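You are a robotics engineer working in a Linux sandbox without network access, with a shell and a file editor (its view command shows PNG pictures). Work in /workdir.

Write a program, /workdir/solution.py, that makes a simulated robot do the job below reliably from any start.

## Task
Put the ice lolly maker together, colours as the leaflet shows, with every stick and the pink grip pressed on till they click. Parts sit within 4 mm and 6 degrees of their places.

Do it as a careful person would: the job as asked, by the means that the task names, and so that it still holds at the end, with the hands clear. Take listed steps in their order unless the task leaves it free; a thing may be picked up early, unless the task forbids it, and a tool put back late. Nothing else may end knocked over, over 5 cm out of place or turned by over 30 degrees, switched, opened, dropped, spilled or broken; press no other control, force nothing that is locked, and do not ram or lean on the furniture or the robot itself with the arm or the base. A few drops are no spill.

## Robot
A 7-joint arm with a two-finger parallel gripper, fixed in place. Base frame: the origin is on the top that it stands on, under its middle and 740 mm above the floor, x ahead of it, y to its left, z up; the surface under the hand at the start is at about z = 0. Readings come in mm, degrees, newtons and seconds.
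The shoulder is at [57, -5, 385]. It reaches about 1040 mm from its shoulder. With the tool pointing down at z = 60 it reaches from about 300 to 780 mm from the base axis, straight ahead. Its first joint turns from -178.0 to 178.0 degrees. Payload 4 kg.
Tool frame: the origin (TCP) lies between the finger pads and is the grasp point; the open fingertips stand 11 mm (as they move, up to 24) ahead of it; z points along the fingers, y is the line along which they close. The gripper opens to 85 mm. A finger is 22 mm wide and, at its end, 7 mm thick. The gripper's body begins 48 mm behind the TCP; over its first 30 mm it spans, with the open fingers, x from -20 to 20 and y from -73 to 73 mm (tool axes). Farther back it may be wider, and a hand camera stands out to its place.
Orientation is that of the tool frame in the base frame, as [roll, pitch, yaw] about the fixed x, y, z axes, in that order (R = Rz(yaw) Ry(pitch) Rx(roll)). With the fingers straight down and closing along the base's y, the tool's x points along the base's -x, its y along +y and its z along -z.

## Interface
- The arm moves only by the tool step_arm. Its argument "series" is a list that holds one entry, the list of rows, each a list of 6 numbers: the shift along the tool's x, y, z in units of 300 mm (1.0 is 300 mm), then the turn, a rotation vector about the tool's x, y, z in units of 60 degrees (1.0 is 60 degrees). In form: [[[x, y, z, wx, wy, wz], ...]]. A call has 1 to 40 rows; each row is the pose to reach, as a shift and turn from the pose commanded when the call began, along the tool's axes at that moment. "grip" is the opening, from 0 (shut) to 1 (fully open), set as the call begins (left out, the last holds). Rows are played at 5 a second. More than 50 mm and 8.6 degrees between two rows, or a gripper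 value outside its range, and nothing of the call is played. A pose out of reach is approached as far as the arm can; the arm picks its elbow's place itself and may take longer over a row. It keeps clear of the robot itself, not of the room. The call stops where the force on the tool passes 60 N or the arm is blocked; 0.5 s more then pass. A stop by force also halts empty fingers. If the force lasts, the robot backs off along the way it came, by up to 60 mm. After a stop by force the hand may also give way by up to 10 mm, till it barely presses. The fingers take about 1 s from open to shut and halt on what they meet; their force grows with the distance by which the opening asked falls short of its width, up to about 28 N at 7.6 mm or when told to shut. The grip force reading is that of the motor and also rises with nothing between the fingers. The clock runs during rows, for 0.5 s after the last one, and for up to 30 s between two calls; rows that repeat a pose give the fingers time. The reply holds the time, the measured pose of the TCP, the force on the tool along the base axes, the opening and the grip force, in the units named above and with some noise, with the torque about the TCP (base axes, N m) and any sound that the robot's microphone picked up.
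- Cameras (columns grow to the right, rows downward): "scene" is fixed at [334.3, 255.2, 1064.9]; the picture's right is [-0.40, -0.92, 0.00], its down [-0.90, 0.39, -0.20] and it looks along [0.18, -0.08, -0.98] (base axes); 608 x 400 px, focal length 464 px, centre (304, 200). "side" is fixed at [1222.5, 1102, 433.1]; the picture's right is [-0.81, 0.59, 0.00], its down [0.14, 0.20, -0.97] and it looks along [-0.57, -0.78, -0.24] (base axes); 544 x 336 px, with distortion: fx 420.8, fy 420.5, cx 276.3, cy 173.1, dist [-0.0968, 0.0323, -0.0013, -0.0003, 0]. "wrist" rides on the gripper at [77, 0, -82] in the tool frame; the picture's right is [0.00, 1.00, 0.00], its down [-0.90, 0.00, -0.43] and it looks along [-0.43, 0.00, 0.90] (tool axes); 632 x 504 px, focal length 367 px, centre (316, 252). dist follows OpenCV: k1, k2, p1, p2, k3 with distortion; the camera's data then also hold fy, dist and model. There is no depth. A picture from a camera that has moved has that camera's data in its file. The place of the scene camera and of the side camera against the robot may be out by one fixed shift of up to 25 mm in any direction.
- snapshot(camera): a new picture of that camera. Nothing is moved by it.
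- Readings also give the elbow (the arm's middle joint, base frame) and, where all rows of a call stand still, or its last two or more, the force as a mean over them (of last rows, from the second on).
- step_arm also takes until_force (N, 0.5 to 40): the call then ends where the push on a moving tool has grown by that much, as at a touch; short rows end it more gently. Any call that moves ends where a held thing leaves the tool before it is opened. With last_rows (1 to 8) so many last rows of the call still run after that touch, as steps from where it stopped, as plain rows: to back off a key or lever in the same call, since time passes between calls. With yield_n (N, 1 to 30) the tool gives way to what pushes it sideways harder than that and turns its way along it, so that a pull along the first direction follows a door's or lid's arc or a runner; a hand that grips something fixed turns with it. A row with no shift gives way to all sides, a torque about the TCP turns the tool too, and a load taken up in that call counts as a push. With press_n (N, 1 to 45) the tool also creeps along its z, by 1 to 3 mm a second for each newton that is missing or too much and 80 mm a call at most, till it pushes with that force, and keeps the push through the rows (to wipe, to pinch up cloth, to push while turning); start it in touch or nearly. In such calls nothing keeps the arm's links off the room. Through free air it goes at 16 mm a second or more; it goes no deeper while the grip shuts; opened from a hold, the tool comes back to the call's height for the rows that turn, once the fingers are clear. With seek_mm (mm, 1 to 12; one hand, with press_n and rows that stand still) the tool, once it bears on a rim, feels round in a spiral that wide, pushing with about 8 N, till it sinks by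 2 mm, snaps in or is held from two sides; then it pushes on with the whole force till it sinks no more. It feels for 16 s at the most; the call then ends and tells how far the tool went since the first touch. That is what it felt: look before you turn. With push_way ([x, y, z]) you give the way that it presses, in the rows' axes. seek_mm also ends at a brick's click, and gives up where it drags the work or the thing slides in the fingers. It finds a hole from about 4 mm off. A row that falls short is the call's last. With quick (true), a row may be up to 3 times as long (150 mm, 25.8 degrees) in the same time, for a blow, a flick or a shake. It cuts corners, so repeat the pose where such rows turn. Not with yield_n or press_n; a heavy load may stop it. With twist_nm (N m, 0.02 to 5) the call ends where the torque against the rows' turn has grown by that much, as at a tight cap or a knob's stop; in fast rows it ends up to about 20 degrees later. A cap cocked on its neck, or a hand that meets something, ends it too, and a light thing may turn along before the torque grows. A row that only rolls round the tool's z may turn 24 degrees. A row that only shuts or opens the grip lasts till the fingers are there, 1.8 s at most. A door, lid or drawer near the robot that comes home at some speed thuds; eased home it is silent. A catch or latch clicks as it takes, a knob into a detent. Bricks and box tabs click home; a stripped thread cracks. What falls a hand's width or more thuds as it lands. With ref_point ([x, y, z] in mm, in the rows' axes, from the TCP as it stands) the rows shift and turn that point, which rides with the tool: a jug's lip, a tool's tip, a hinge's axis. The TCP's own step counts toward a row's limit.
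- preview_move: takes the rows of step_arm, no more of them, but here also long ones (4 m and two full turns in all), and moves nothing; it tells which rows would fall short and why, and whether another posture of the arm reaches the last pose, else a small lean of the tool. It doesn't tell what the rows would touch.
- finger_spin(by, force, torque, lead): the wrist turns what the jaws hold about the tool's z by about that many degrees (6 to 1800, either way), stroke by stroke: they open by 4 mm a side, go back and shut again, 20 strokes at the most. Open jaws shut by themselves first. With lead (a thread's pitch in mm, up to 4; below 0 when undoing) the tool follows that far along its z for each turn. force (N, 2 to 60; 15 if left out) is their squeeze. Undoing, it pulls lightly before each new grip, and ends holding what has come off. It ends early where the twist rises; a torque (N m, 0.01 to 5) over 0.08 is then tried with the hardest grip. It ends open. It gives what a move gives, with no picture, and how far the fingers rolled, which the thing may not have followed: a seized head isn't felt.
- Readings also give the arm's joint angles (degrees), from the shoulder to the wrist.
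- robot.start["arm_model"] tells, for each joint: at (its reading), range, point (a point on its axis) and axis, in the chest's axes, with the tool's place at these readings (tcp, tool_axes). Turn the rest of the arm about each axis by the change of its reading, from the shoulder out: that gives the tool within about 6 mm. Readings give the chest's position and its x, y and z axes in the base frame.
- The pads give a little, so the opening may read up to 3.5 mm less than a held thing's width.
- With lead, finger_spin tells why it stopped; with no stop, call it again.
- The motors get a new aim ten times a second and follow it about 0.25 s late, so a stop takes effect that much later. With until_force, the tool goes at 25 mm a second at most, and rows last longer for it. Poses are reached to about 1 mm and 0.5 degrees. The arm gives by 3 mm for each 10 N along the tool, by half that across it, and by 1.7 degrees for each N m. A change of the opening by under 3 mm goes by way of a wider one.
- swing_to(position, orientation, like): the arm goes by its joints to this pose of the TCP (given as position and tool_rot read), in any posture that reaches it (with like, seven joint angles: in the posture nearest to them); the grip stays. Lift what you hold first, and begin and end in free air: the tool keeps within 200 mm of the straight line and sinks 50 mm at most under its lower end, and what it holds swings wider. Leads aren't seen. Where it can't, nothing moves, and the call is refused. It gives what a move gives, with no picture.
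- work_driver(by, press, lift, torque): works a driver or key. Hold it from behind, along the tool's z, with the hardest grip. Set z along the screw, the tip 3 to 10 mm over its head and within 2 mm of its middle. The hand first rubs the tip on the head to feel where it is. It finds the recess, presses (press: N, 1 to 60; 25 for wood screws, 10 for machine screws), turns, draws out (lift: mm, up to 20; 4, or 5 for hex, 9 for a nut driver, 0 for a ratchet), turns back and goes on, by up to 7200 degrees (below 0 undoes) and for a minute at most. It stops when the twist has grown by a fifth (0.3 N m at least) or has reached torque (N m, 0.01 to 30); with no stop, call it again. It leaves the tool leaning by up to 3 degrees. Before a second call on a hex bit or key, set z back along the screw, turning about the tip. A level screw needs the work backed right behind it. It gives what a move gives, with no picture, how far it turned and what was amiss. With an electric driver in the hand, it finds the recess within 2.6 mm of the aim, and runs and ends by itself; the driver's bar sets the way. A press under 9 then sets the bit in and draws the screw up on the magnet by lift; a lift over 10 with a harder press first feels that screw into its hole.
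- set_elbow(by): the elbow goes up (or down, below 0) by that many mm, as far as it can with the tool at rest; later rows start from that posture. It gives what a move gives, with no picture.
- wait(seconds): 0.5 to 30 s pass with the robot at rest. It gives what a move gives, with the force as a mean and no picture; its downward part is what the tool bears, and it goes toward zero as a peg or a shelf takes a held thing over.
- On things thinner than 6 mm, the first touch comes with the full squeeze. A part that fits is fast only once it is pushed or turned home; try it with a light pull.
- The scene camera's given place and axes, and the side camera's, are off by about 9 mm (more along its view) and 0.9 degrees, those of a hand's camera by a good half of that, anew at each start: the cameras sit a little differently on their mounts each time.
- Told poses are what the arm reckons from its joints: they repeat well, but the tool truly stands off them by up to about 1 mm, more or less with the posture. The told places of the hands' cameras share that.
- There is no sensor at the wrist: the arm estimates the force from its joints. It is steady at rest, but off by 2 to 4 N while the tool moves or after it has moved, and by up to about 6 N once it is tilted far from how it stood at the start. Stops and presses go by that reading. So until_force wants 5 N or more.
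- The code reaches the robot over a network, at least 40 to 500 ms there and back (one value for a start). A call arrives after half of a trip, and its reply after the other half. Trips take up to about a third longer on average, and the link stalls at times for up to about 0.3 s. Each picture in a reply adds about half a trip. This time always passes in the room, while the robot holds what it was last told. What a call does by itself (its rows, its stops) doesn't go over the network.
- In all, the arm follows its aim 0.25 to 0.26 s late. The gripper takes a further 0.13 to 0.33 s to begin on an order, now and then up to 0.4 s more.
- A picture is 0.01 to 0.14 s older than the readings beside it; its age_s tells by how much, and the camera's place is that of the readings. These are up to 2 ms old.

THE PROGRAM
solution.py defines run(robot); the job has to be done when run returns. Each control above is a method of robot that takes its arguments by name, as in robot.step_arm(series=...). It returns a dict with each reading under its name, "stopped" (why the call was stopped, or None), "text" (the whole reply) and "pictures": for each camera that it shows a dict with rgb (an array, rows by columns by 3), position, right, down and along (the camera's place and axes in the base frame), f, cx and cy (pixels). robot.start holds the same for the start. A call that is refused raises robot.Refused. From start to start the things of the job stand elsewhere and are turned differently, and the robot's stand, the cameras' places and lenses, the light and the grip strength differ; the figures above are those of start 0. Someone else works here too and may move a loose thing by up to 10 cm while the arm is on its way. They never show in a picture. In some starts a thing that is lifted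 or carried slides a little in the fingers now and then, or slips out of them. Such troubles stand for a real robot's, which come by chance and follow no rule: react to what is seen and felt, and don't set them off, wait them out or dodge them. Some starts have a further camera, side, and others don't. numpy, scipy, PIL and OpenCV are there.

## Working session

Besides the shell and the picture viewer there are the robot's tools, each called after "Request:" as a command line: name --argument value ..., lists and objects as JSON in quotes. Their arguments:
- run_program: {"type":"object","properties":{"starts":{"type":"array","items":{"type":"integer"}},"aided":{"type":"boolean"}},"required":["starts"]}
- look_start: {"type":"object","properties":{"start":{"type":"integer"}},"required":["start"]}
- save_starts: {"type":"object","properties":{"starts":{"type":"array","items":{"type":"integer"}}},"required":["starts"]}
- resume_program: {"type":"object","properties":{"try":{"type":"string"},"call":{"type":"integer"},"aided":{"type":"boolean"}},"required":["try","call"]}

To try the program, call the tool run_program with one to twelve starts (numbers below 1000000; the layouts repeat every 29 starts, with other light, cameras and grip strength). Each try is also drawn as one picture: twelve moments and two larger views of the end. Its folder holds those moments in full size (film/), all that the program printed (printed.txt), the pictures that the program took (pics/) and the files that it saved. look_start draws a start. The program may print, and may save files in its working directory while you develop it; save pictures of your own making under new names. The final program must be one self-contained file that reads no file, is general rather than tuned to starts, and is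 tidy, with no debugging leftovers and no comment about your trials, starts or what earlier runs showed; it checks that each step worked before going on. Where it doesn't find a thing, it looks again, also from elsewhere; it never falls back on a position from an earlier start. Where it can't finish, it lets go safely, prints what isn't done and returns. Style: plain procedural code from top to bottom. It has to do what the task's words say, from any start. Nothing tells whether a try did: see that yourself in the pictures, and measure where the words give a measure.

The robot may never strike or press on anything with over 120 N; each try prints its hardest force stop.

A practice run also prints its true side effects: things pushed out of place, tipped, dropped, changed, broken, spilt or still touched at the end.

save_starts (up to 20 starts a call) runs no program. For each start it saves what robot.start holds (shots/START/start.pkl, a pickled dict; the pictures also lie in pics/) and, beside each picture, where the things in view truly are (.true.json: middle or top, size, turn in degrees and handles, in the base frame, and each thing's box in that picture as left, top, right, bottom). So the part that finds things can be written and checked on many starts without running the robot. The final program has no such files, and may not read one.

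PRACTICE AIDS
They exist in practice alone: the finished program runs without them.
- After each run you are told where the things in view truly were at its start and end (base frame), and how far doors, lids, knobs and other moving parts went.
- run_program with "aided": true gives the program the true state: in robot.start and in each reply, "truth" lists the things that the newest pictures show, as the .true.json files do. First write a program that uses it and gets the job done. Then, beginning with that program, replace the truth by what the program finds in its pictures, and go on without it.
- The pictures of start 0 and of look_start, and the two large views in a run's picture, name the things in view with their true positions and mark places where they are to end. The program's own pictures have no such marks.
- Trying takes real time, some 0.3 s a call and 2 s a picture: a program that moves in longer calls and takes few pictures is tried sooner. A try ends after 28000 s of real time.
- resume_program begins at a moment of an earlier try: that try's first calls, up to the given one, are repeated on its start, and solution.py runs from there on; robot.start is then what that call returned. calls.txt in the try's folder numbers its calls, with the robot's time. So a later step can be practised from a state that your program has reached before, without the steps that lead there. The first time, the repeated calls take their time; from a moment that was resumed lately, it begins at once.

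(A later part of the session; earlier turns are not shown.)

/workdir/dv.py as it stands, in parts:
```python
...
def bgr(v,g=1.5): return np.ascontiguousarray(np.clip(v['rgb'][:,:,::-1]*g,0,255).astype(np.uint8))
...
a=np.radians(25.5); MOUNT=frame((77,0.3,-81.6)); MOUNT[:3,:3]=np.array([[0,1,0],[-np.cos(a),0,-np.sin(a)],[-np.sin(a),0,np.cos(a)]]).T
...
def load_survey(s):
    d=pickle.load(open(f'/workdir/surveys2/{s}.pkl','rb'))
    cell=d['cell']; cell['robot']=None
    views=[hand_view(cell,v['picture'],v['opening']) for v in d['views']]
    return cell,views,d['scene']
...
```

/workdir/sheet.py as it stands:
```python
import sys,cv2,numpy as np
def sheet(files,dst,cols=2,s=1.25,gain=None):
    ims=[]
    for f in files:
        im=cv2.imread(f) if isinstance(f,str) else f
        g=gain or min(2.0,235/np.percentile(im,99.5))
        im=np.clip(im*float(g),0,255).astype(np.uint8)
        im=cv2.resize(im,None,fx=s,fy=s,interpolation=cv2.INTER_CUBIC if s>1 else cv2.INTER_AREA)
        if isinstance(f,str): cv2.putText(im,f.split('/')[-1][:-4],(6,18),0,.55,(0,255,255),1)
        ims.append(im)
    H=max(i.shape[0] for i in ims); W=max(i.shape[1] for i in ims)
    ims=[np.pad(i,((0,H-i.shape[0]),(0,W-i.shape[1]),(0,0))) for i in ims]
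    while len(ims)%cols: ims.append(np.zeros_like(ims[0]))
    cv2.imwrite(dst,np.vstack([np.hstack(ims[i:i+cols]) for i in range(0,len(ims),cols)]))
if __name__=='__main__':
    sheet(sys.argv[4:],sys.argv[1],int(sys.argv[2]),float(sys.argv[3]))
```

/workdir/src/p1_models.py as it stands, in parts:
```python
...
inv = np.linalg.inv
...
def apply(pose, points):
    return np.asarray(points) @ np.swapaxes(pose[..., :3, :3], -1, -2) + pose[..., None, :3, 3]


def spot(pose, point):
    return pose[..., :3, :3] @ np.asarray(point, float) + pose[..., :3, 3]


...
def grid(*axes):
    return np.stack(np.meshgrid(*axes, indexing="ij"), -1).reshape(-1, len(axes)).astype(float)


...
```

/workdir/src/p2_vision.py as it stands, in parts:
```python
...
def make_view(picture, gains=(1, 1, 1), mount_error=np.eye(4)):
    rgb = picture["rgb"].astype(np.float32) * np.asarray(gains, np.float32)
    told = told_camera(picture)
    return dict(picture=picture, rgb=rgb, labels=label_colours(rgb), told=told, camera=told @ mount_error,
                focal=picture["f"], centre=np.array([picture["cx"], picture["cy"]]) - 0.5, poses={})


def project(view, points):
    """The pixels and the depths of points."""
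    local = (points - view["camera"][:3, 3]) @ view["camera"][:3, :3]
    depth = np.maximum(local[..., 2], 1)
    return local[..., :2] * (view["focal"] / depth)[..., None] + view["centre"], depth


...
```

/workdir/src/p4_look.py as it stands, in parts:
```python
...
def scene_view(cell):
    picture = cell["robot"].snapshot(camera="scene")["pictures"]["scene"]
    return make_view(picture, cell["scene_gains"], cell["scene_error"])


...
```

```bash
cd /workdir && python - <<'EOF'
from dv import *
import tr
ims=[]
for s in range(29):
    cell,views,scene=load_survey(s)
    v=make_view(scene,cell['scene_gains'],cell['scene_error'])
    P=grid(np.arange(450,-451,-6),np.arange(-900,901,6),[0])[:,[1,0,2]]
    px=project(v,apply(cell['board'],P))[0].astype(np.float32).reshape(151,301,2)
    im=cv2.remap(bgr(v,1.4),px,None,cv2.INTER_LINEAR)
    b=spot(inv(cell['board']),(0,0,0)); cv2.circle(im,(int((b[0]+900)/6),int((450-b[1])/6)),3,(0,0,255),-1)
    cv2.putText(im,str(s),(3,14),0,.5,(0,255,255)); ims.append(im)
ims.append(ims[0]*0)
cv2.imwrite('v/a.png',np.vstack([np.hstack(ims[i:i+5]) for i in range(0,30,5)]))
EOF
```

```text
(no output)
```

View /workdir/v/a.png

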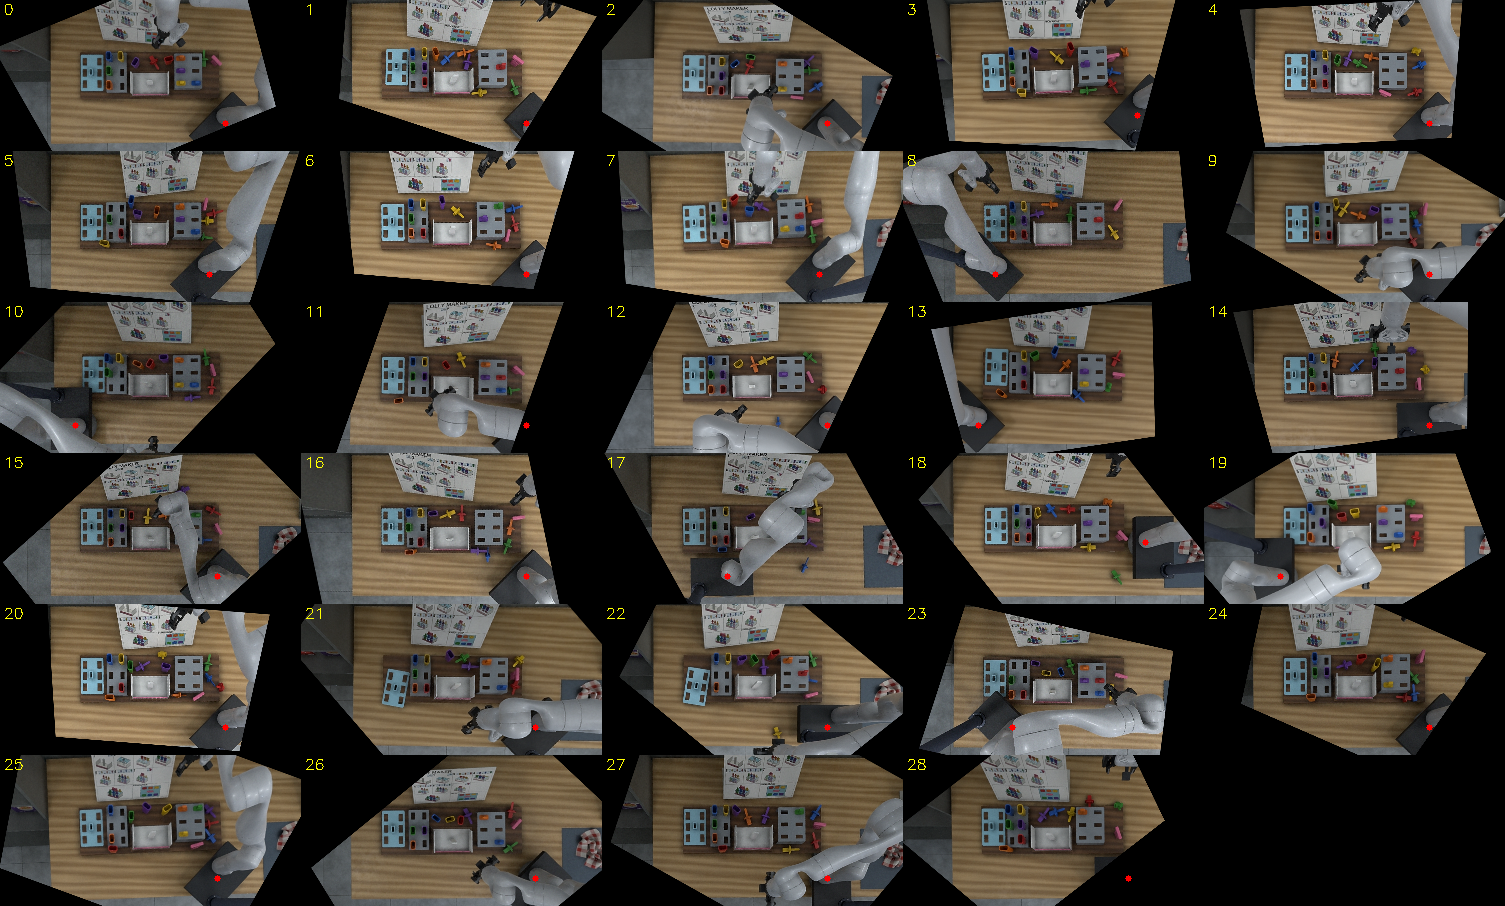

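```bash
cd /workdir && wc -l src/*.py && cat build.sh
```

```text
  310 src/p1_models.py
  248 src/p2_vision.py
  222 src/p3_motion.py
  246 src/p4_look.py
  167 src/p4b_find.py
  166 src/p5_plan.py
 1359 total
#!/bin/sh
cd /workdir; cat src/p1_models.py src/p2_vision.py src/p3_motion.py src/p4_look.py src/p4b_find.py src/p5_plan.py src/p6_task.py > solution.py 2>/dev/null
for f in "$@"; do cat $f >> solution.py; done
```

```bash
cd /workdir && cat src/p1_models.py
```

```text
"""Puts the ice lolly maker together in the order and the colours of its leaflet.

Lengths are in mm and angles in degrees. Poses are 4 x 4 matrices in the robot's base frame.
"""
import cv2
import numpy as np
from scipy.spatial.transform import Rotation

inv = np.linalg.inv
norm = np.linalg.norm
UP = np.array([0.0, 0.0, 1.0])


# ---------------------------------------------------------------- poses

def frame(position=(0, 0, 0), turn=(0, 0, 0)):
    """The pose (or poses) with this position and rotation vector."""
    position, turn = np.broadcast_arrays(np.asarray(position, float), np.asarray(turn, float))
    pose = np.zeros(position.shape[:-1] + (4, 4))
    turns = Rotation.from_rotvec(turn.reshape(-1, 3).copy(), degrees=True).as_matrix()
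    pose[..., :3, :3] = turns.reshape(position.shape + (3,))
    pose[..., :3, 3] = position
    pose[..., 3, 3] = 1
    return pose


def about(axis, angles):
    return frame(turn=np.multiply.outer(np.asarray(angles, float), np.eye(3)["xyz".index(axis)]))


def twist(pose):
    """The shift and the rotation vector of a pose."""
    return np.r_[pose[:3, 3], Rotation.from_matrix(pose[:3, :3]).as_rotvec(degrees=True)]


def apply(pose, points):
    return np.asarray(points) @ np.swapaxes(pose[..., :3, :3], -1, -2) + pose[..., None, :3, 3]


def spot(pose, point):
    return pose[..., :3, :3] @ np.asarray(point, float) + pose[..., :3, 3]


def shifted(pose, by):
    pose = pose.copy()
    pose[..., :3, 3] += by
    return pose


def unit(vectors):
    return vectors / np.maximum(norm(vectors, axis=-1, keepdims=True), 1e-9)


def tilt(pose):
    return np.degrees(np.arccos(np.clip(pose[..., 2, 2], -1, 1)))


def grid(*axes):
    return np.stack(np.meshgrid(*axes, indexing="ij"), -1).reshape(-1, len(axes)).astype(float)


# ---------------------------------------------------------------- shapes

def rounded(length, width, radius, z, x=0, y=0):
    """An anticlockwise rectangle with round corners."""
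    angles = np.radians(np.add.outer([0, 90, 180, 270], [0, 30, 60, 90])).ravel()
    corners = np.repeat([[1, 1], [-1, 1], [-1, -1], [1, -1]], 4, 0) * [length / 2 - radius, width / 2 - radius]
    ring = corners + radius * np.c_[np.cos(angles), np.sin(angles)] + [x, y]
    return np.c_[ring, np.full(16, z)]


def oval(length, width, z):
    """The anticlockwise superellipse that the moulds and the caps have as their section."""
    angles = np.radians(np.arange(0, 360, 15))
    ring = np.c_[np.cos(angles), np.sin(angles)]
    ring /= norm(ring, 5, axis=1, keepdims=True)
    return np.c_[ring * [length / 2, width / 2], np.full(len(ring), z)]


def pillow(length, width, low, high, radius, x=0):
    """A block with rounded edges."""
    rings = []
    for angle in np.radians([0, 40, 80]):
        inset, rise = radius * (1 - np.cos(angle)), radius * (1 - np.sin(angle))
        for z in (low + rise, high - rise):
            rings.append(rounded(length - 2 * inset, width - 2 * inset, radius - inset, z, x))
    return np.vstack(rings)


def plate(length, width, radius, z, hole, centres, x=0, y=0):
    """The rims of a plate with holes, each with the material on its left."""
    holes = [rounded(*hole, 2, z, x + dx, y + dy)[::-1] for dx, dy in centres]
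    return [rounded(length, width, radius, z, x, y)] + holes


def block(x, y, z):
    """A box from its ranges: its pose and its half sizes."""
    ranges = np.array([x, y, z], float)
    return frame(ranges.mean(1)), np.ptp(ranges, axis=1) / 2


def slab(length, width, low, high, x=0, y=0):
    return block((x - length / 2, x + length / 2), (y - width / 2, y + width / 2), (low, high))


def placed(pose, boxes):
    return [(pose @ middle, half) for middle, half in boxes]


def corners(box):
    return apply(box[0], grid((-1, 1), (-1, 1), (-1, 1)) * box[1])


def stack(section, length, width, heights, inset=0):
    """Points round a column whose length and width run between two values."""
    shares = np.linspace(0, 1, len(heights))
    rings = [section(np.interp(s, (0, 1), length) - inset, np.interp(s, (0, 1), width) - inset, z)
             for s, z in zip(shares, heights)]
    return np.vstack([ring[::3] for ring in rings])


DECK_HOLES = grid((-66, 0, 66), (-43, 43))
STICK_RACK, STICK_HOLES = (217.5, 10), grid((-42.5, 42.5), (-70, 0, 70))
MOULD_RACK, MOULD_HOLES = (-192.5, 10), grid((-32.5, 32.5), (-80, 0, 80))
BOARD_TOP = 20

# solids: convex pieces that make the outline; rims: edges of flat tops; creases: edges within the outline;
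# boxes: what has to be kept clear of; skin: points on the surface; core: a point well inside the outline.
SHAPES = {
    "deck": dict(
        solids=[], rims=plate(214.4, 132.4, 8.4, 4, (45.3, 25.5), DECK_HOLES),
        creases=[rounded(40, 22.2, 3, 26), rounded(30.5, 12.7, 1, 26)],
        boxes=[slab(214, 132, 0, 4), slab(40, 22, 4, 26)],
        skin=np.vstack([grid(np.linspace(-102, 102, 9), (-62, -22, 0, 22, 62), [2]),
                        grid((-100, -33, 33, 100), (-43, 43), [2]), grid((-18, 18), (-9, 9), [25])]),
        core=(0, 0, 4)),
    "mould": dict(
        solids=[np.vstack([oval(50.1, 27.7, 68), oval(50.1, 27.7, 80)]),
                np.vstack([oval(36, 19.7, 0), oval(44.4, 24.3, 68)])],
        rims=[], creases=[oval(41.2, 22.6, 80)],
        boxes=[slab(50, 28, 68, 80), slab(44, 24, 34, 68), slab(40, 22, 0, 34)],
        skin=np.vstack([stack(oval, (36, 43), (19.7, 23.5), (1, 20, 38, 56)),
                        stack(oval, (50, 50), (28, 28), (68, 79))]),
        core=(0, 0, 55)),
    "stick": dict(
        solids=[np.vstack([oval(52, 28.5, 0), oval(52, 28.5, 4)]), pillow(24.3, 12, 0, 42.2, 4.6),
                np.vstack([oval(40.5, 21.8, 0), oval(38, 20.8, -6)]),
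                np.vstack([grid((-6.2, 6.2), (-0.9, 0.9), (-6, -48.4)), grid((-3.1, 3.1), (-0.9, 0.9), [-55])])],
        rims=[], creases=[],
        boxes=[slab(52, 28.5, 0, 4), slab(24, 12, 4, 42), slab(40, 22, -6, 0), slab(12.5, 3, -55, -6)],
        skin=np.vstack([oval(52, 28.5, 2)[::2], grid((-10, 10), (-5, 5), (12, 26, 40)),
                        grid((-5, 5), [0], (-12, -22, -32, -42)), [[0, 0, -54]]]),
        core=(0, 0, 3)),
    "grip": dict(
        solids=[pillow(72, 18.2, 40.2, 56, 4.9), np.vstack([rounded(40, 22, 2.4, 0), rounded(40, 22, 2.4, 41.4)])],
        rims=[], creases=[],
        boxes=[slab(72, 18, 40, 56), slab(40, 22, 0, 41)],
        skin=np.vstack([grid((-34, -17, 0, 17, 34), (-8, 8), (42, 54)), grid((-19, 0, 19), (-10, 10), (1, 14, 28))]),
        core=(0, 0, 34)),
    "stand": dict(
        solids=[pillow(5, 130, 4, 72, 1.5, -104.5), pillow(5, 130, 4, 72, 1.5, 104.5),
                np.vstack([grid((-15.1, 15.1), (-6.1, 6.1), (5, 118)), grid((-12, 12), (-3.5, 3.5), [124])])],
        rims=[], creases=[],
        boxes=[slab(216, 132, 0, 4), slab(6, 132, 4, 72, -104.5), slab(6, 132, 4, 72, 104.5),
               slab(204, 4, 4, 25, 0, -63.3), slab(30, 12, 4, 124)],
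        core=(0, 0, 72)),
    "racks": dict(
        solids=[], creases=[],
        rims=(plate(156.2, 196.1, 5, 80, (41.2, 21.9), STICK_HOLES, *STICK_RACK)
              + plate(116.4, 230.2, 5, 50, (23.6, 41.3), MOULD_HOLES, *MOULD_RACK))),
}

# The drying board with its racks and the frame for the stand, and the bench round it, in the board's frame.
STAND_ON_BOARD = frame((0, -55, BOARD_TOP))
BOARD = [slab(830, 280, -20, BOARD_TOP), slab(236, 152, BOARD_TOP, 26, 0, -55),
         slab(156, 196, 74, 80, *STICK_RACK), slab(156, 6, 20, 74, 217.5, -85), slab(156, 6, 20, 74, 217.5, 105),
         slab(116, 230, 44, 50, *MOULD_RACK), slab(116, 6, 20, 44, -192.5, -102), slab(116, 6, 20, 44, -192.5, 122)]
BENCH = [block((-2000, 2000), (-2000, 2000), (-200, 0)), block((-2000, 2000), (420, 900), (0, 2000)),
         block((-1200, -570), (-100, 900), (0, 2000))]
BENCH_X, BENCH_Y = (-560, 620), (-400, 330)
LEAFLET_FACE = frame((0, -96, 0), (60, 0, 0))
LEAFLET = placed(LEAFLET_FACE, [block((-213, 213), (-3, 308), (-20, 4))]) + [block((-213, 213), (-40, 100), (0, 70))]

# The robot's foot plate, riser, first link and pole, in the base frame.
ROBOT_FOOT = [block((-92, 121), (-131, 218), (68, 101))]
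ROBOT_FOOT += [(about("z", a) @ frame((0, 0, 34)), np.array([122, 33, 34.0])) for a in range(0, 180, 30)]
ROBOT_FOOT += [(frame((60, 0, 270), (0, 0, a)), np.array([48, 21, 170.0])) for a in range(0, 180, 45)]
ROBOT_FOOT += [slab(80, 80, 100, 1500, -57, 174)]

# The leaflet: "from above" with the stand's pink strip in front, and the order of its steps.
PLAN = {"red": (-66, 43), "orange": (0, 43), "yellow": (66, 43),
        "green": (-66, -43), "blue": (0, -43), "purple": (66, -43)}
STEPS = ["pale deck"] + [c + " mould" for c in PLAN] + [c + " stick" for c in PLAN] + ["pink grip"]


def colour_of(name):
    return name.split()[0]


def kind_of(name):
    return name.split()[1]


def shape_of(name):
    return SHAPES[kind_of(name)]


def seat_of(name):
    """The thing that a part sits on, and the part's place in that thing's frame."""
    if kind_of(name) == "mould":
        return "pale deck", frame((*PLAN[colour_of(name)], -64))
    if kind_of(name) == "stick":
        return colour_of(name) + " mould", frame((0, 0, 80))
    return "white stand", frame((0, 0, 72 if kind_of(name) == "deck" else 98))


def nearest_twin(pose, other):
    """Every part looks the same after half a turn: the one of its two poses that is nearer to the other."""
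    return pose if pose[:3, 0] @ other[:3, 0] + pose[:3, 1] @ other[:3, 1] >= 0 else pose @ about("z", 180)


def apart(pose, other, point=(0, 0, 0)):
    """The distance and the angle between two poses of a part."""
    turn = twist(inv(other) @ nearest_twin(pose, other))[3:]
    return norm(spot(pose, point) - spot(other, point)), norm(turn)


# ---------------------------------------------------------------- the hand

FULL_OPENING = 85
PAD_WIDTH, PAD_LENGTH = 22, 37.5


def fingertip(opening):
    """How far the fingertips stand ahead of the TCP: the fingers swing on links of 57.5 mm."""
    return np.sqrt(57.5 ** 2 - (np.asarray(opening) / 2 - 5.5) ** 2) - 32.8


def finger_joints(opening):
    """y and z of one finger's pad corner, its two knuckles, its elbow and the root of its inner link."""
    pad = np.array([opening / 2, fingertip(opening)])
    swing = np.arcsin(37 / 57.5) - np.arcsin((opening / 2 - 5.5) / 57.5) - 0.12
    elbow = [30.6 + 31.7 * np.cos(swing), -83.5 + 31.7 * np.sin(swing)]
    return pad, pad + [7.5, -44.5], pad + [25.5, -51], np.array(elbow), np.array([13.2, -77.5])


def finger_solids(opening):
    """Convex pieces that cover the fingers in the hand camera's picture, in the tool frame."""
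    pad, inner, outer, elbow, root = finger_joints(opening)
    disc = 7.5 * np.c_[np.cos(np.arange(8) * np.pi / 4), np.sin(np.arange(8) * np.pi / 4)]
    sections = [(11, pad + grid((0, 7.5), (0, -PAD_LENGTH))),
                (7.5, pad + [[7, -2], [11, -5], [15, -42], [7, -42]]),
                (20, np.vstack([inner + disc, root + disc])),
                (14, np.vstack([inner + disc, outer + disc])),
                (14, np.vstack([outer + disc, elbow + disc]))]
    return [np.array([[x, side * y, z] for x in (-half, half) for y, z in section])
            for side in (-1, 1) for half, section in sections]


def hand_balls(opening):
    """Balls (x, y, z, radius) that fill the hand, in the tool frame; the pads' come first."""
    pad, inner, outer, elbow, root = finger_joints(opening)
    pads = [[x, pad[0] + 3.75, pad[1] - z, 3.75] for x in (-7.3, -2.4, 2.4, 7.3) for z in (3.7, 9, 15, 21, 27, 34)]
    pads += [[x, pad[0] + y, pad[1] - 1, 1] for x in (-10, -5, 0, 5, 10) for y in (1, 6.5)]
    links = [[x, pad[0] + 7 + z / 10, pad[1] - z, 4] for x in (-3.5, 3.5) for z in (8, 16, 24, 32)]
    for start, end, across, count in ((inner, root, (-13, 0, 13), 4), (inner, outer, (-7, 7), 3),
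                                      (outer, elbow, (-7, 7), 4), (elbow, root, (0,), 3)):
        links += [[x, y, z, 7] for x in across for y, z in np.linspace(start, end, count)]
    body = [[0, y, -70, 20] for y in (-18, 0, 18)] + [[0, 0, z, 39] for z in (-105, -130, -160, -190, -220)]
    body += [[0, 0, -255, 48], [0, 0, -305, 65]]
    body += [[83, 0, -95, 21], [55, 0, -112, 12], [-45, -8, -92, 17], [-45, 8, -92, 17], [-45, 0, -106, 19]]
    body += [[64, y, -149, 19] for y in (-30, -10, 10, 30)]
    mirror = [1, -1, 1, 1]
    return np.vstack([pads, np.multiply(pads, mirror), links, np.multiply(links, mirror), body])


def clearance(points, radii, boxes, limit=40):
    """For each set of balls, the least distance to the boxes, up to the limit."""
    points = np.asarray(points, np.float32)
    radii = np.broadcast_to(np.asarray(radii, np.float32), points.shape[:-1]).ravel()
    flat = points.reshape(-1, 3)
    least = np.full(len(flat), limit, np.float32)
    if len(flat):
        reach = limit + radii.max()
        columns = np.ascontiguousarray(flat.T)
        for middle, half in boxes:
            extent = abs(middle[:3, :3]) @ half + reach
            near = np.flatnonzero(abs(columns[0] - middle[0, 3]) < extent[0])
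            for axis in (2, 1):
                near = near[abs(columns[axis, near] - middle[axis, 3]) < extent[axis]]
            over = abs(middle[:3, :3].T @ (columns[:, near] - middle[:3, 3:])) - half[:, None]
            gap = norm(np.maximum(over, 0), axis=0) + np.minimum(over.max(0), 0) - radii[near]
            least[near] = np.minimum(least[near], gap)
    return least.reshape(points.shape[:-1]).min(-1, initial=limit)


def first_hit(eye, rays, boxes):
    """How many times its length each ray runs from the eye before it meets a box."""
    if not boxes or not len(rays):
        return np.full(len(rays), np.inf)
    poses, halves = np.array([b[0] for b in boxes]), np.array([b[1] for b in boxes])[:, None] - 0.8
    start = (eye - poses[:, None, :3, 3]) @ poses[:, :3, :3]
    way = rays @ poses[:, :3, :3] + 1e-9
    first, second = (-halves - start) / way, (halves - start) / way
    enter, leave = np.minimum(first, second).max(2), np.maximum(first, second).min(2)
    return np.where((enter < leave) & (leave > 0), enter, np.inf).min(0)


def hidden(points, eye, boxes):
    return first_hit(eye, points - eye, boxes) < 1
```

```bash
cd /workdir && cat src/p2_vision.py
```

```text
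# ---------------------------------------------------------------- pictures

LABELS = ["other", "red", "orange", "yellow", "green", "blue", "purple", "pink", "pale",
          "grey", "white", "walnut", "oak", "hand"]
LABEL = {name: number for number, name in enumerate(LABELS)}
PART_LABELS = np.array([0 < number <= LABEL["pale"] for number in range(len(LABELS))])


def label_colours(rgb):
    """The colour class of each pixel of a white-balanced picture."""
    hsv = cv2.cvtColor(cv2.GaussianBlur(rgb, (0, 0), 0.7), cv2.COLOR_RGB2HSV)
    hue, saturation, value = (hsv[..., 0] + 34) % 360 - 34, hsv[..., 1], hsv[..., 2]
    chroma = saturation * value
    oak = (hue > 31) & (hue < 48) & (saturation > 0.25) & (value > 40)
    light = np.percentile(value[oak], 70) if oak.mean() > 0.03 else 0.75 * np.percentile(value, 97)

    def hues(low, high, least):
        return (hue >= low) & (hue < high) & (saturation > least) & (chroma > 8)

    classes = {
        "walnut": hues(5, 40, 0.2) & (value < 0.75 * light),
        "oak": oak & (value > 0.6 * light),
        "grey": (saturation < 0.2) & (value > 0.35 * light),
        "white": (saturation < 0.09) & (value > 0.85 * light),
        "pale": hues(175, 206, 0.21) & (value > 0.4 * light),
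        "pink": hues(-34, -7, 0.25),
        "red": hues(-7, 11, 0.52) | hues(-7, 7, 0.33),
        "orange": hues(11, 31, 0.7) | hues(8, 31, 0.92) | hues(11, 27, 0.6) & (value > 0.35 * light)
        | hues(11, 10 + 22 * saturation, 0.38) & (value > 0.6 * light) | hues(9, 26, 0.28) & (value > 0.95 * light),
        "yellow": hues(31, 64, 0.7) | hues(42, 64, 0.33) & (value > 0.5 * light),
        "green": hues(66, 145, 0.26),
        "blue": hues(207, 238, 0.42) | hues(214, 247, 0.26),
        "purple": hues(249, 326, 0.25)}
    labels = np.zeros(rgb.shape[:2], np.uint8)
    for name, mask in classes.items():
        if PART_LABELS[LABEL[name]]:
            mask = cv2.morphologyEx(mask.astype(np.uint8), cv2.MORPH_OPEN, np.ones((3, 3), np.uint8)) > 0
        labels[mask] = LABEL[name]
    return labels


def told_camera(picture):
    pose = frame(picture["position"])
    axes = np.array([picture["right"], picture["down"], picture["along"]]).T
    pose[:3, :3] = Rotation.from_matrix(axes).as_matrix()
    return pose


def make_view(picture, gains=(1, 1, 1), mount_error=np.eye(4)):
    rgb = picture["rgb"].astype(np.float32) * np.asarray(gains, np.float32)
    told = told_camera(picture)
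    return dict(picture=picture, rgb=rgb, labels=label_colours(rgb), told=told, camera=told @ mount_error,
                focal=picture["f"], centre=np.array([picture["cx"], picture["cy"]]) - 0.5, poses={})


def project(view, points):
    """The pixels and the depths of points."""
    local = (points - view["camera"][:3, 3]) @ view["camera"][:3, :3]
    depth = np.maximum(local[..., 2], 1)
    return local[..., :2] * (view["focal"] / depth)[..., None] + view["centre"], depth


def rays_of(view, pixels):
    return np.c_[(pixels - view["centre"]) / view["focal"], np.ones(len(pixels))] @ view["camera"][:3, :3].T


def unproject(view, pixels, z):
    """The points at height z that the pixels show."""
    rays, eye = rays_of(view, pixels), view["camera"][:3, 3]
    return eye + rays * ((z - eye[2]) / np.minimum(rays[:, 2], -0.02))[..., None]


def lookup(image, pixels, outside=0):
    column, row = np.rint(pixels[..., 0]).astype(int), np.rint(pixels[..., 1]).astype(int)
    within = (column >= 0) & (column < image.shape[1]) & (row >= 0) & (row < image.shape[0])
    return np.where(within, image[np.where(within, row, 0), np.where(within, column, 0)], outside)


def labels_at(view, pixels):
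    """The classes of the pixels; what lies outside the picture counts as hidden by the hand."""
    return lookup(view["labels"], pixels, LABEL["hand"])


def paint(view, solids, grow=0):
    """The mask of the convex solids in the picture."""
    mask = np.zeros(view["labels"].shape, np.uint8)
    for solid in solids:
        pixels, depth = project(view, solid)
        if depth.max() > 20:
            cv2.fillConvexPoly(mask, cv2.convexHull(np.clip(pixels, -3e4, 3e4).round().astype(np.int32)), 1)
    return (cv2.dilate(mask, np.ones((2 * grow + 1,) * 2, np.uint8)) if grow else mask) > 0


def cover_fingers(view, tool, opening):
    view["labels"][paint(view, [apply(tool, solid) for solid in finger_solids(opening)], 3)] = LABEL["hand"]


# ---------------------------------------------------------------- fitting outlines

def along_ring(view, ring, spacing):
    """Evenly spaced points of a closed line, with its direction there and their pixels."""
    following = np.roll(ring, -1, 0)
    lengths = norm(project(view, following)[0] - project(view, ring)[0], axis=1) + 1e-9
    ends = np.cumsum(lengths)
    marks = np.arange(spacing / 2, min(ends[-1], 4000), spacing)
    side = np.searchsorted(ends, marks)
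    ways = following[side] - ring[side]
    points = following[side] - ways * ((ends[side] - marks) / lengths[side])[:, None]
    return points, unit(ways)


def picture_normals(view, points, ways):
    """The pixels of points on a line and the line's normals there, to its right as the camera sees it."""
    pixels = project(view, points)[0]
    tangents = unit(project(view, points + 0.1 * ways)[0] - pixels)
    return pixels, np.c_[-tangents[:, 1], tangents[:, 0]]


def outline(view, shape, pose, blockers, spacing=4, creases=False):
    """Visible points of a shape's edges: place, pixel, outward normal and whether on a crease."""
    eye = view["camera"][:3, 3]
    hulls, found = [], []
    for solid in shape["solids"]:
        solid = apply(pose, solid)
        pixels, depth = project(view, solid)
        if depth.min() > 15:
            order = cv2.convexHull(pixels.astype(np.float32), clockwise=True, returnPoints=False).ravel()
            hulls.append((solid[order], pixels[order]))
    for number, (ring, _) in enumerate(hulls):
        points, ways = along_ring(view, ring, spacing)
        pixels, normals = picture_normals(view, points, ways)
        free = np.ones(len(points), bool)
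        for _, hull in hulls[:number] + hulls[number + 1:]:
            sides = np.roll(hull, -1, 0) - hull
            outward = np.c_[-sides[:, 1], sides[:, 0]]
            free &= ((pixels + 2 * normals) @ outward.T > (hull * outward).sum(1)).any(1)
        found.append(np.c_[points, pixels, normals, np.zeros(len(points))][free])
    if (eye - pose[:3, 3]) @ pose[:3, 2] > 0:
        own = placed(pose, shape.get("boxes", []))
        for crease, rings in ((False, shape["rims"]), (True, shape["creases"] if creases else [])):
            for ring in rings:
                points, ways = along_ring(view, apply(pose, ring), spacing)
                pixels, normals = picture_normals(view, points, ways)
                sight = unit(eye - points)
                wall_seen = (np.cross(ways, pose[:3, 2]) * sight).sum(1) > 0.03
                keep = (sight @ pose[:3, 2] > 0.25) & ~hidden(points, eye, own) & (creases | ~wall_seen)
                found.append(np.c_[points, pixels, normals, wall_seen | crease][keep])
    edge = np.vstack(found + [np.zeros((0, 8))])
    for offset in (-3, 3):
        edge = edge[labels_at(view, edge[:, 3:5] + offset * edge[:, 5:7]) != LABEL["hand"]]
    edge = edge[~hidden(edge[:, :3], eye, blockers)]
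    return edge[:, :3], edge[:, 3:5], edge[:, 5:7], edge[:, 7] > 0


def colour_border(view, pixels, normals, wanted, reach):
    """How far along each normal the wanted colours end, or NaN."""
    steps = np.arange(-np.ceil(reach) - 1, np.ceil(reach) + 2)
    labels = labels_at(view, pixels[:, None] + steps[:, None] * normals[:, None])
    inside = np.isin(labels, wanted)
    ends = inside[:, :-1] & ~inside[:, 1:] & (labels[:, 1:] != LABEL["hand"])
    middles = steps[:-1] + 0.5
    nearest = np.argmin(np.where(ends, abs(middles), np.inf), 1)
    return np.where(ends.any(1), middles[nearest], np.nan)


def sharpest_edge(view, pixels, normals, reach):
    """How far along each normal the picture changes most, or NaN."""
    steps = np.arange(-reach - 1, reach + 1.1, 0.5)
    where = (pixels[:, None] + steps[:, None] * normals[:, None]).astype(np.float32)
    sideways = (normals[:, None, ::-1] * [1, -1]).astype(np.float32)
    profile = sum(cv2.remap(view["rgb"], where + k * sideways, None, cv2.INTER_CUBIC,
                            borderMode=cv2.BORDER_REPLICATE) for k in (-1, 0, 1)) / 3
    change = norm(profile[:, 2:] - profile[:, :-2], axis=2)
    before, here, after = change[:, :-2], change[:, 1:-1], change[:, 2:]
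    steps = steps[2:-2]
    merit = np.where((here >= before) & (here > after) & (here > 5), here / (1 + (steps / reach) ** 2), 0)
    pick = np.arange(len(pixels)), merit.argmax(1)
    fine = 0.25 * (before[pick] - after[pick]) / (before[pick] - 2 * here[pick] + after[pick] - 1e-6)
    return np.where(merit[pick] > 0, steps[pick[1]] + fine, np.nan)


def edge_errors(view, shape, pose, blockers, wanted, reach):
    """Edge points, their distances from the edges seen (pixels) and how these change as the points move."""
    fine = reach <= 3
    points, pixels, normals, crease = outline(view, shape, pose, blockers, 3 if fine else 5, fine)
    if not len(points):
        return points, np.zeros(0), points
    errors = colour_border(view, pixels, normals, wanted, reach)
    if fine:
        start = np.where(crease | np.isnan(errors), 0, errors / 2)
        errors = start + sharpest_edge(view, pixels + start[:, None] * normals, normals, 2)
    depth = project(view, points)[1]
    slopes = np.c_[normals * view["focal"], -(normals * (pixels - view["centre"])).sum(1)] / depth[:, None]
    seen = ~np.isnan(errors)
    return points[seen], errors[seen], slopes[seen] @ view["camera"][:3, :3].T


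def twist_rows(points, slopes, pivot):
    """How the edge errors change with a shift and a turn of the points along the pivot's axes."""
    axes = pivot[:3, :3]
    return np.c_[slopes @ axes, np.radians(np.cross(points - pivot[:3, 3], slopes) @ axes)]


def robust_step(rows, errors, scale, drift, spread):
    """The change that best explains the errors, held back by a prior that has drifted so far."""
    prior = np.diag(1 / np.square(spread))
    step = np.zeros(len(spread))
    for _ in range(4):
        weights = 0.3 / (scale ** 2 + (errors - rows @ step) ** 2)
        step = np.linalg.solve(rows.T * weights @ rows + prior, rows.T * weights @ errors - prior @ drift)
    return step


def fit_pose(views, name, pose, blockers, reaches, spread=(20, 20, 20, 25, 25, 25), pivot=None):
    """Moves a thing's model onto its edges in the views; spread is the prior along the pivot's axes."""
    shape, wanted = shape_of(name), [LABEL[colour_of(name)]]
    pivot = pose @ frame(shape["core"]) if pivot is None else pivot
    moved = np.eye(4)
    for reach in reaches:
        now = pivot @ moved @ inv(pivot) @ pose
        parts = [edge_errors(view, shape, now, blockers, wanted, reach) for view in views]
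        points, errors, slopes = (np.concatenate(column) for column in zip(*parts))
        step = robust_step(twist_rows(points, slopes, pivot @ moved), errors, max(0.5, reach / 4),
                           twist(moved), spread)
        moved = moved @ frame(step[:3], step[3:])
    return pivot @ moved @ inv(pivot) @ pose


def agreement(view, name, pose, blockers):
    """The length of a part's outline that the view bears out, and the length that it speaks against."""
    own = LABEL[colour_of(name)]
    points, pixels, normals, _ = outline(view, shape_of(name), pose, blockers)
    if not len(points):
        return np.zeros(2)
    lengths = 4 * project(view, points)[1] / view["focal"]
    match = ~np.isnan(colour_border(view, pixels, normals, [own], 2))
    inner = labels_at(view, pixels - 2 * normals)
    covered = PART_LABELS[inner] & (inner != own)
    return np.array([lengths[match].sum(), lengths[~match & ~covered].sum()])


def without_twin(view, name):
    """The view with the other part of the same colour blanked out."""
    solids = [apply(pose, solid) for other, pose in view["poses"].items()
              if other != name and colour_of(other) == colour_of(name) for solid in shape_of(other)["solids"]]
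    return dict(view, labels=np.where(paint(view, solids, 2), np.uint8(LABEL["hand"]), view["labels"]))
```

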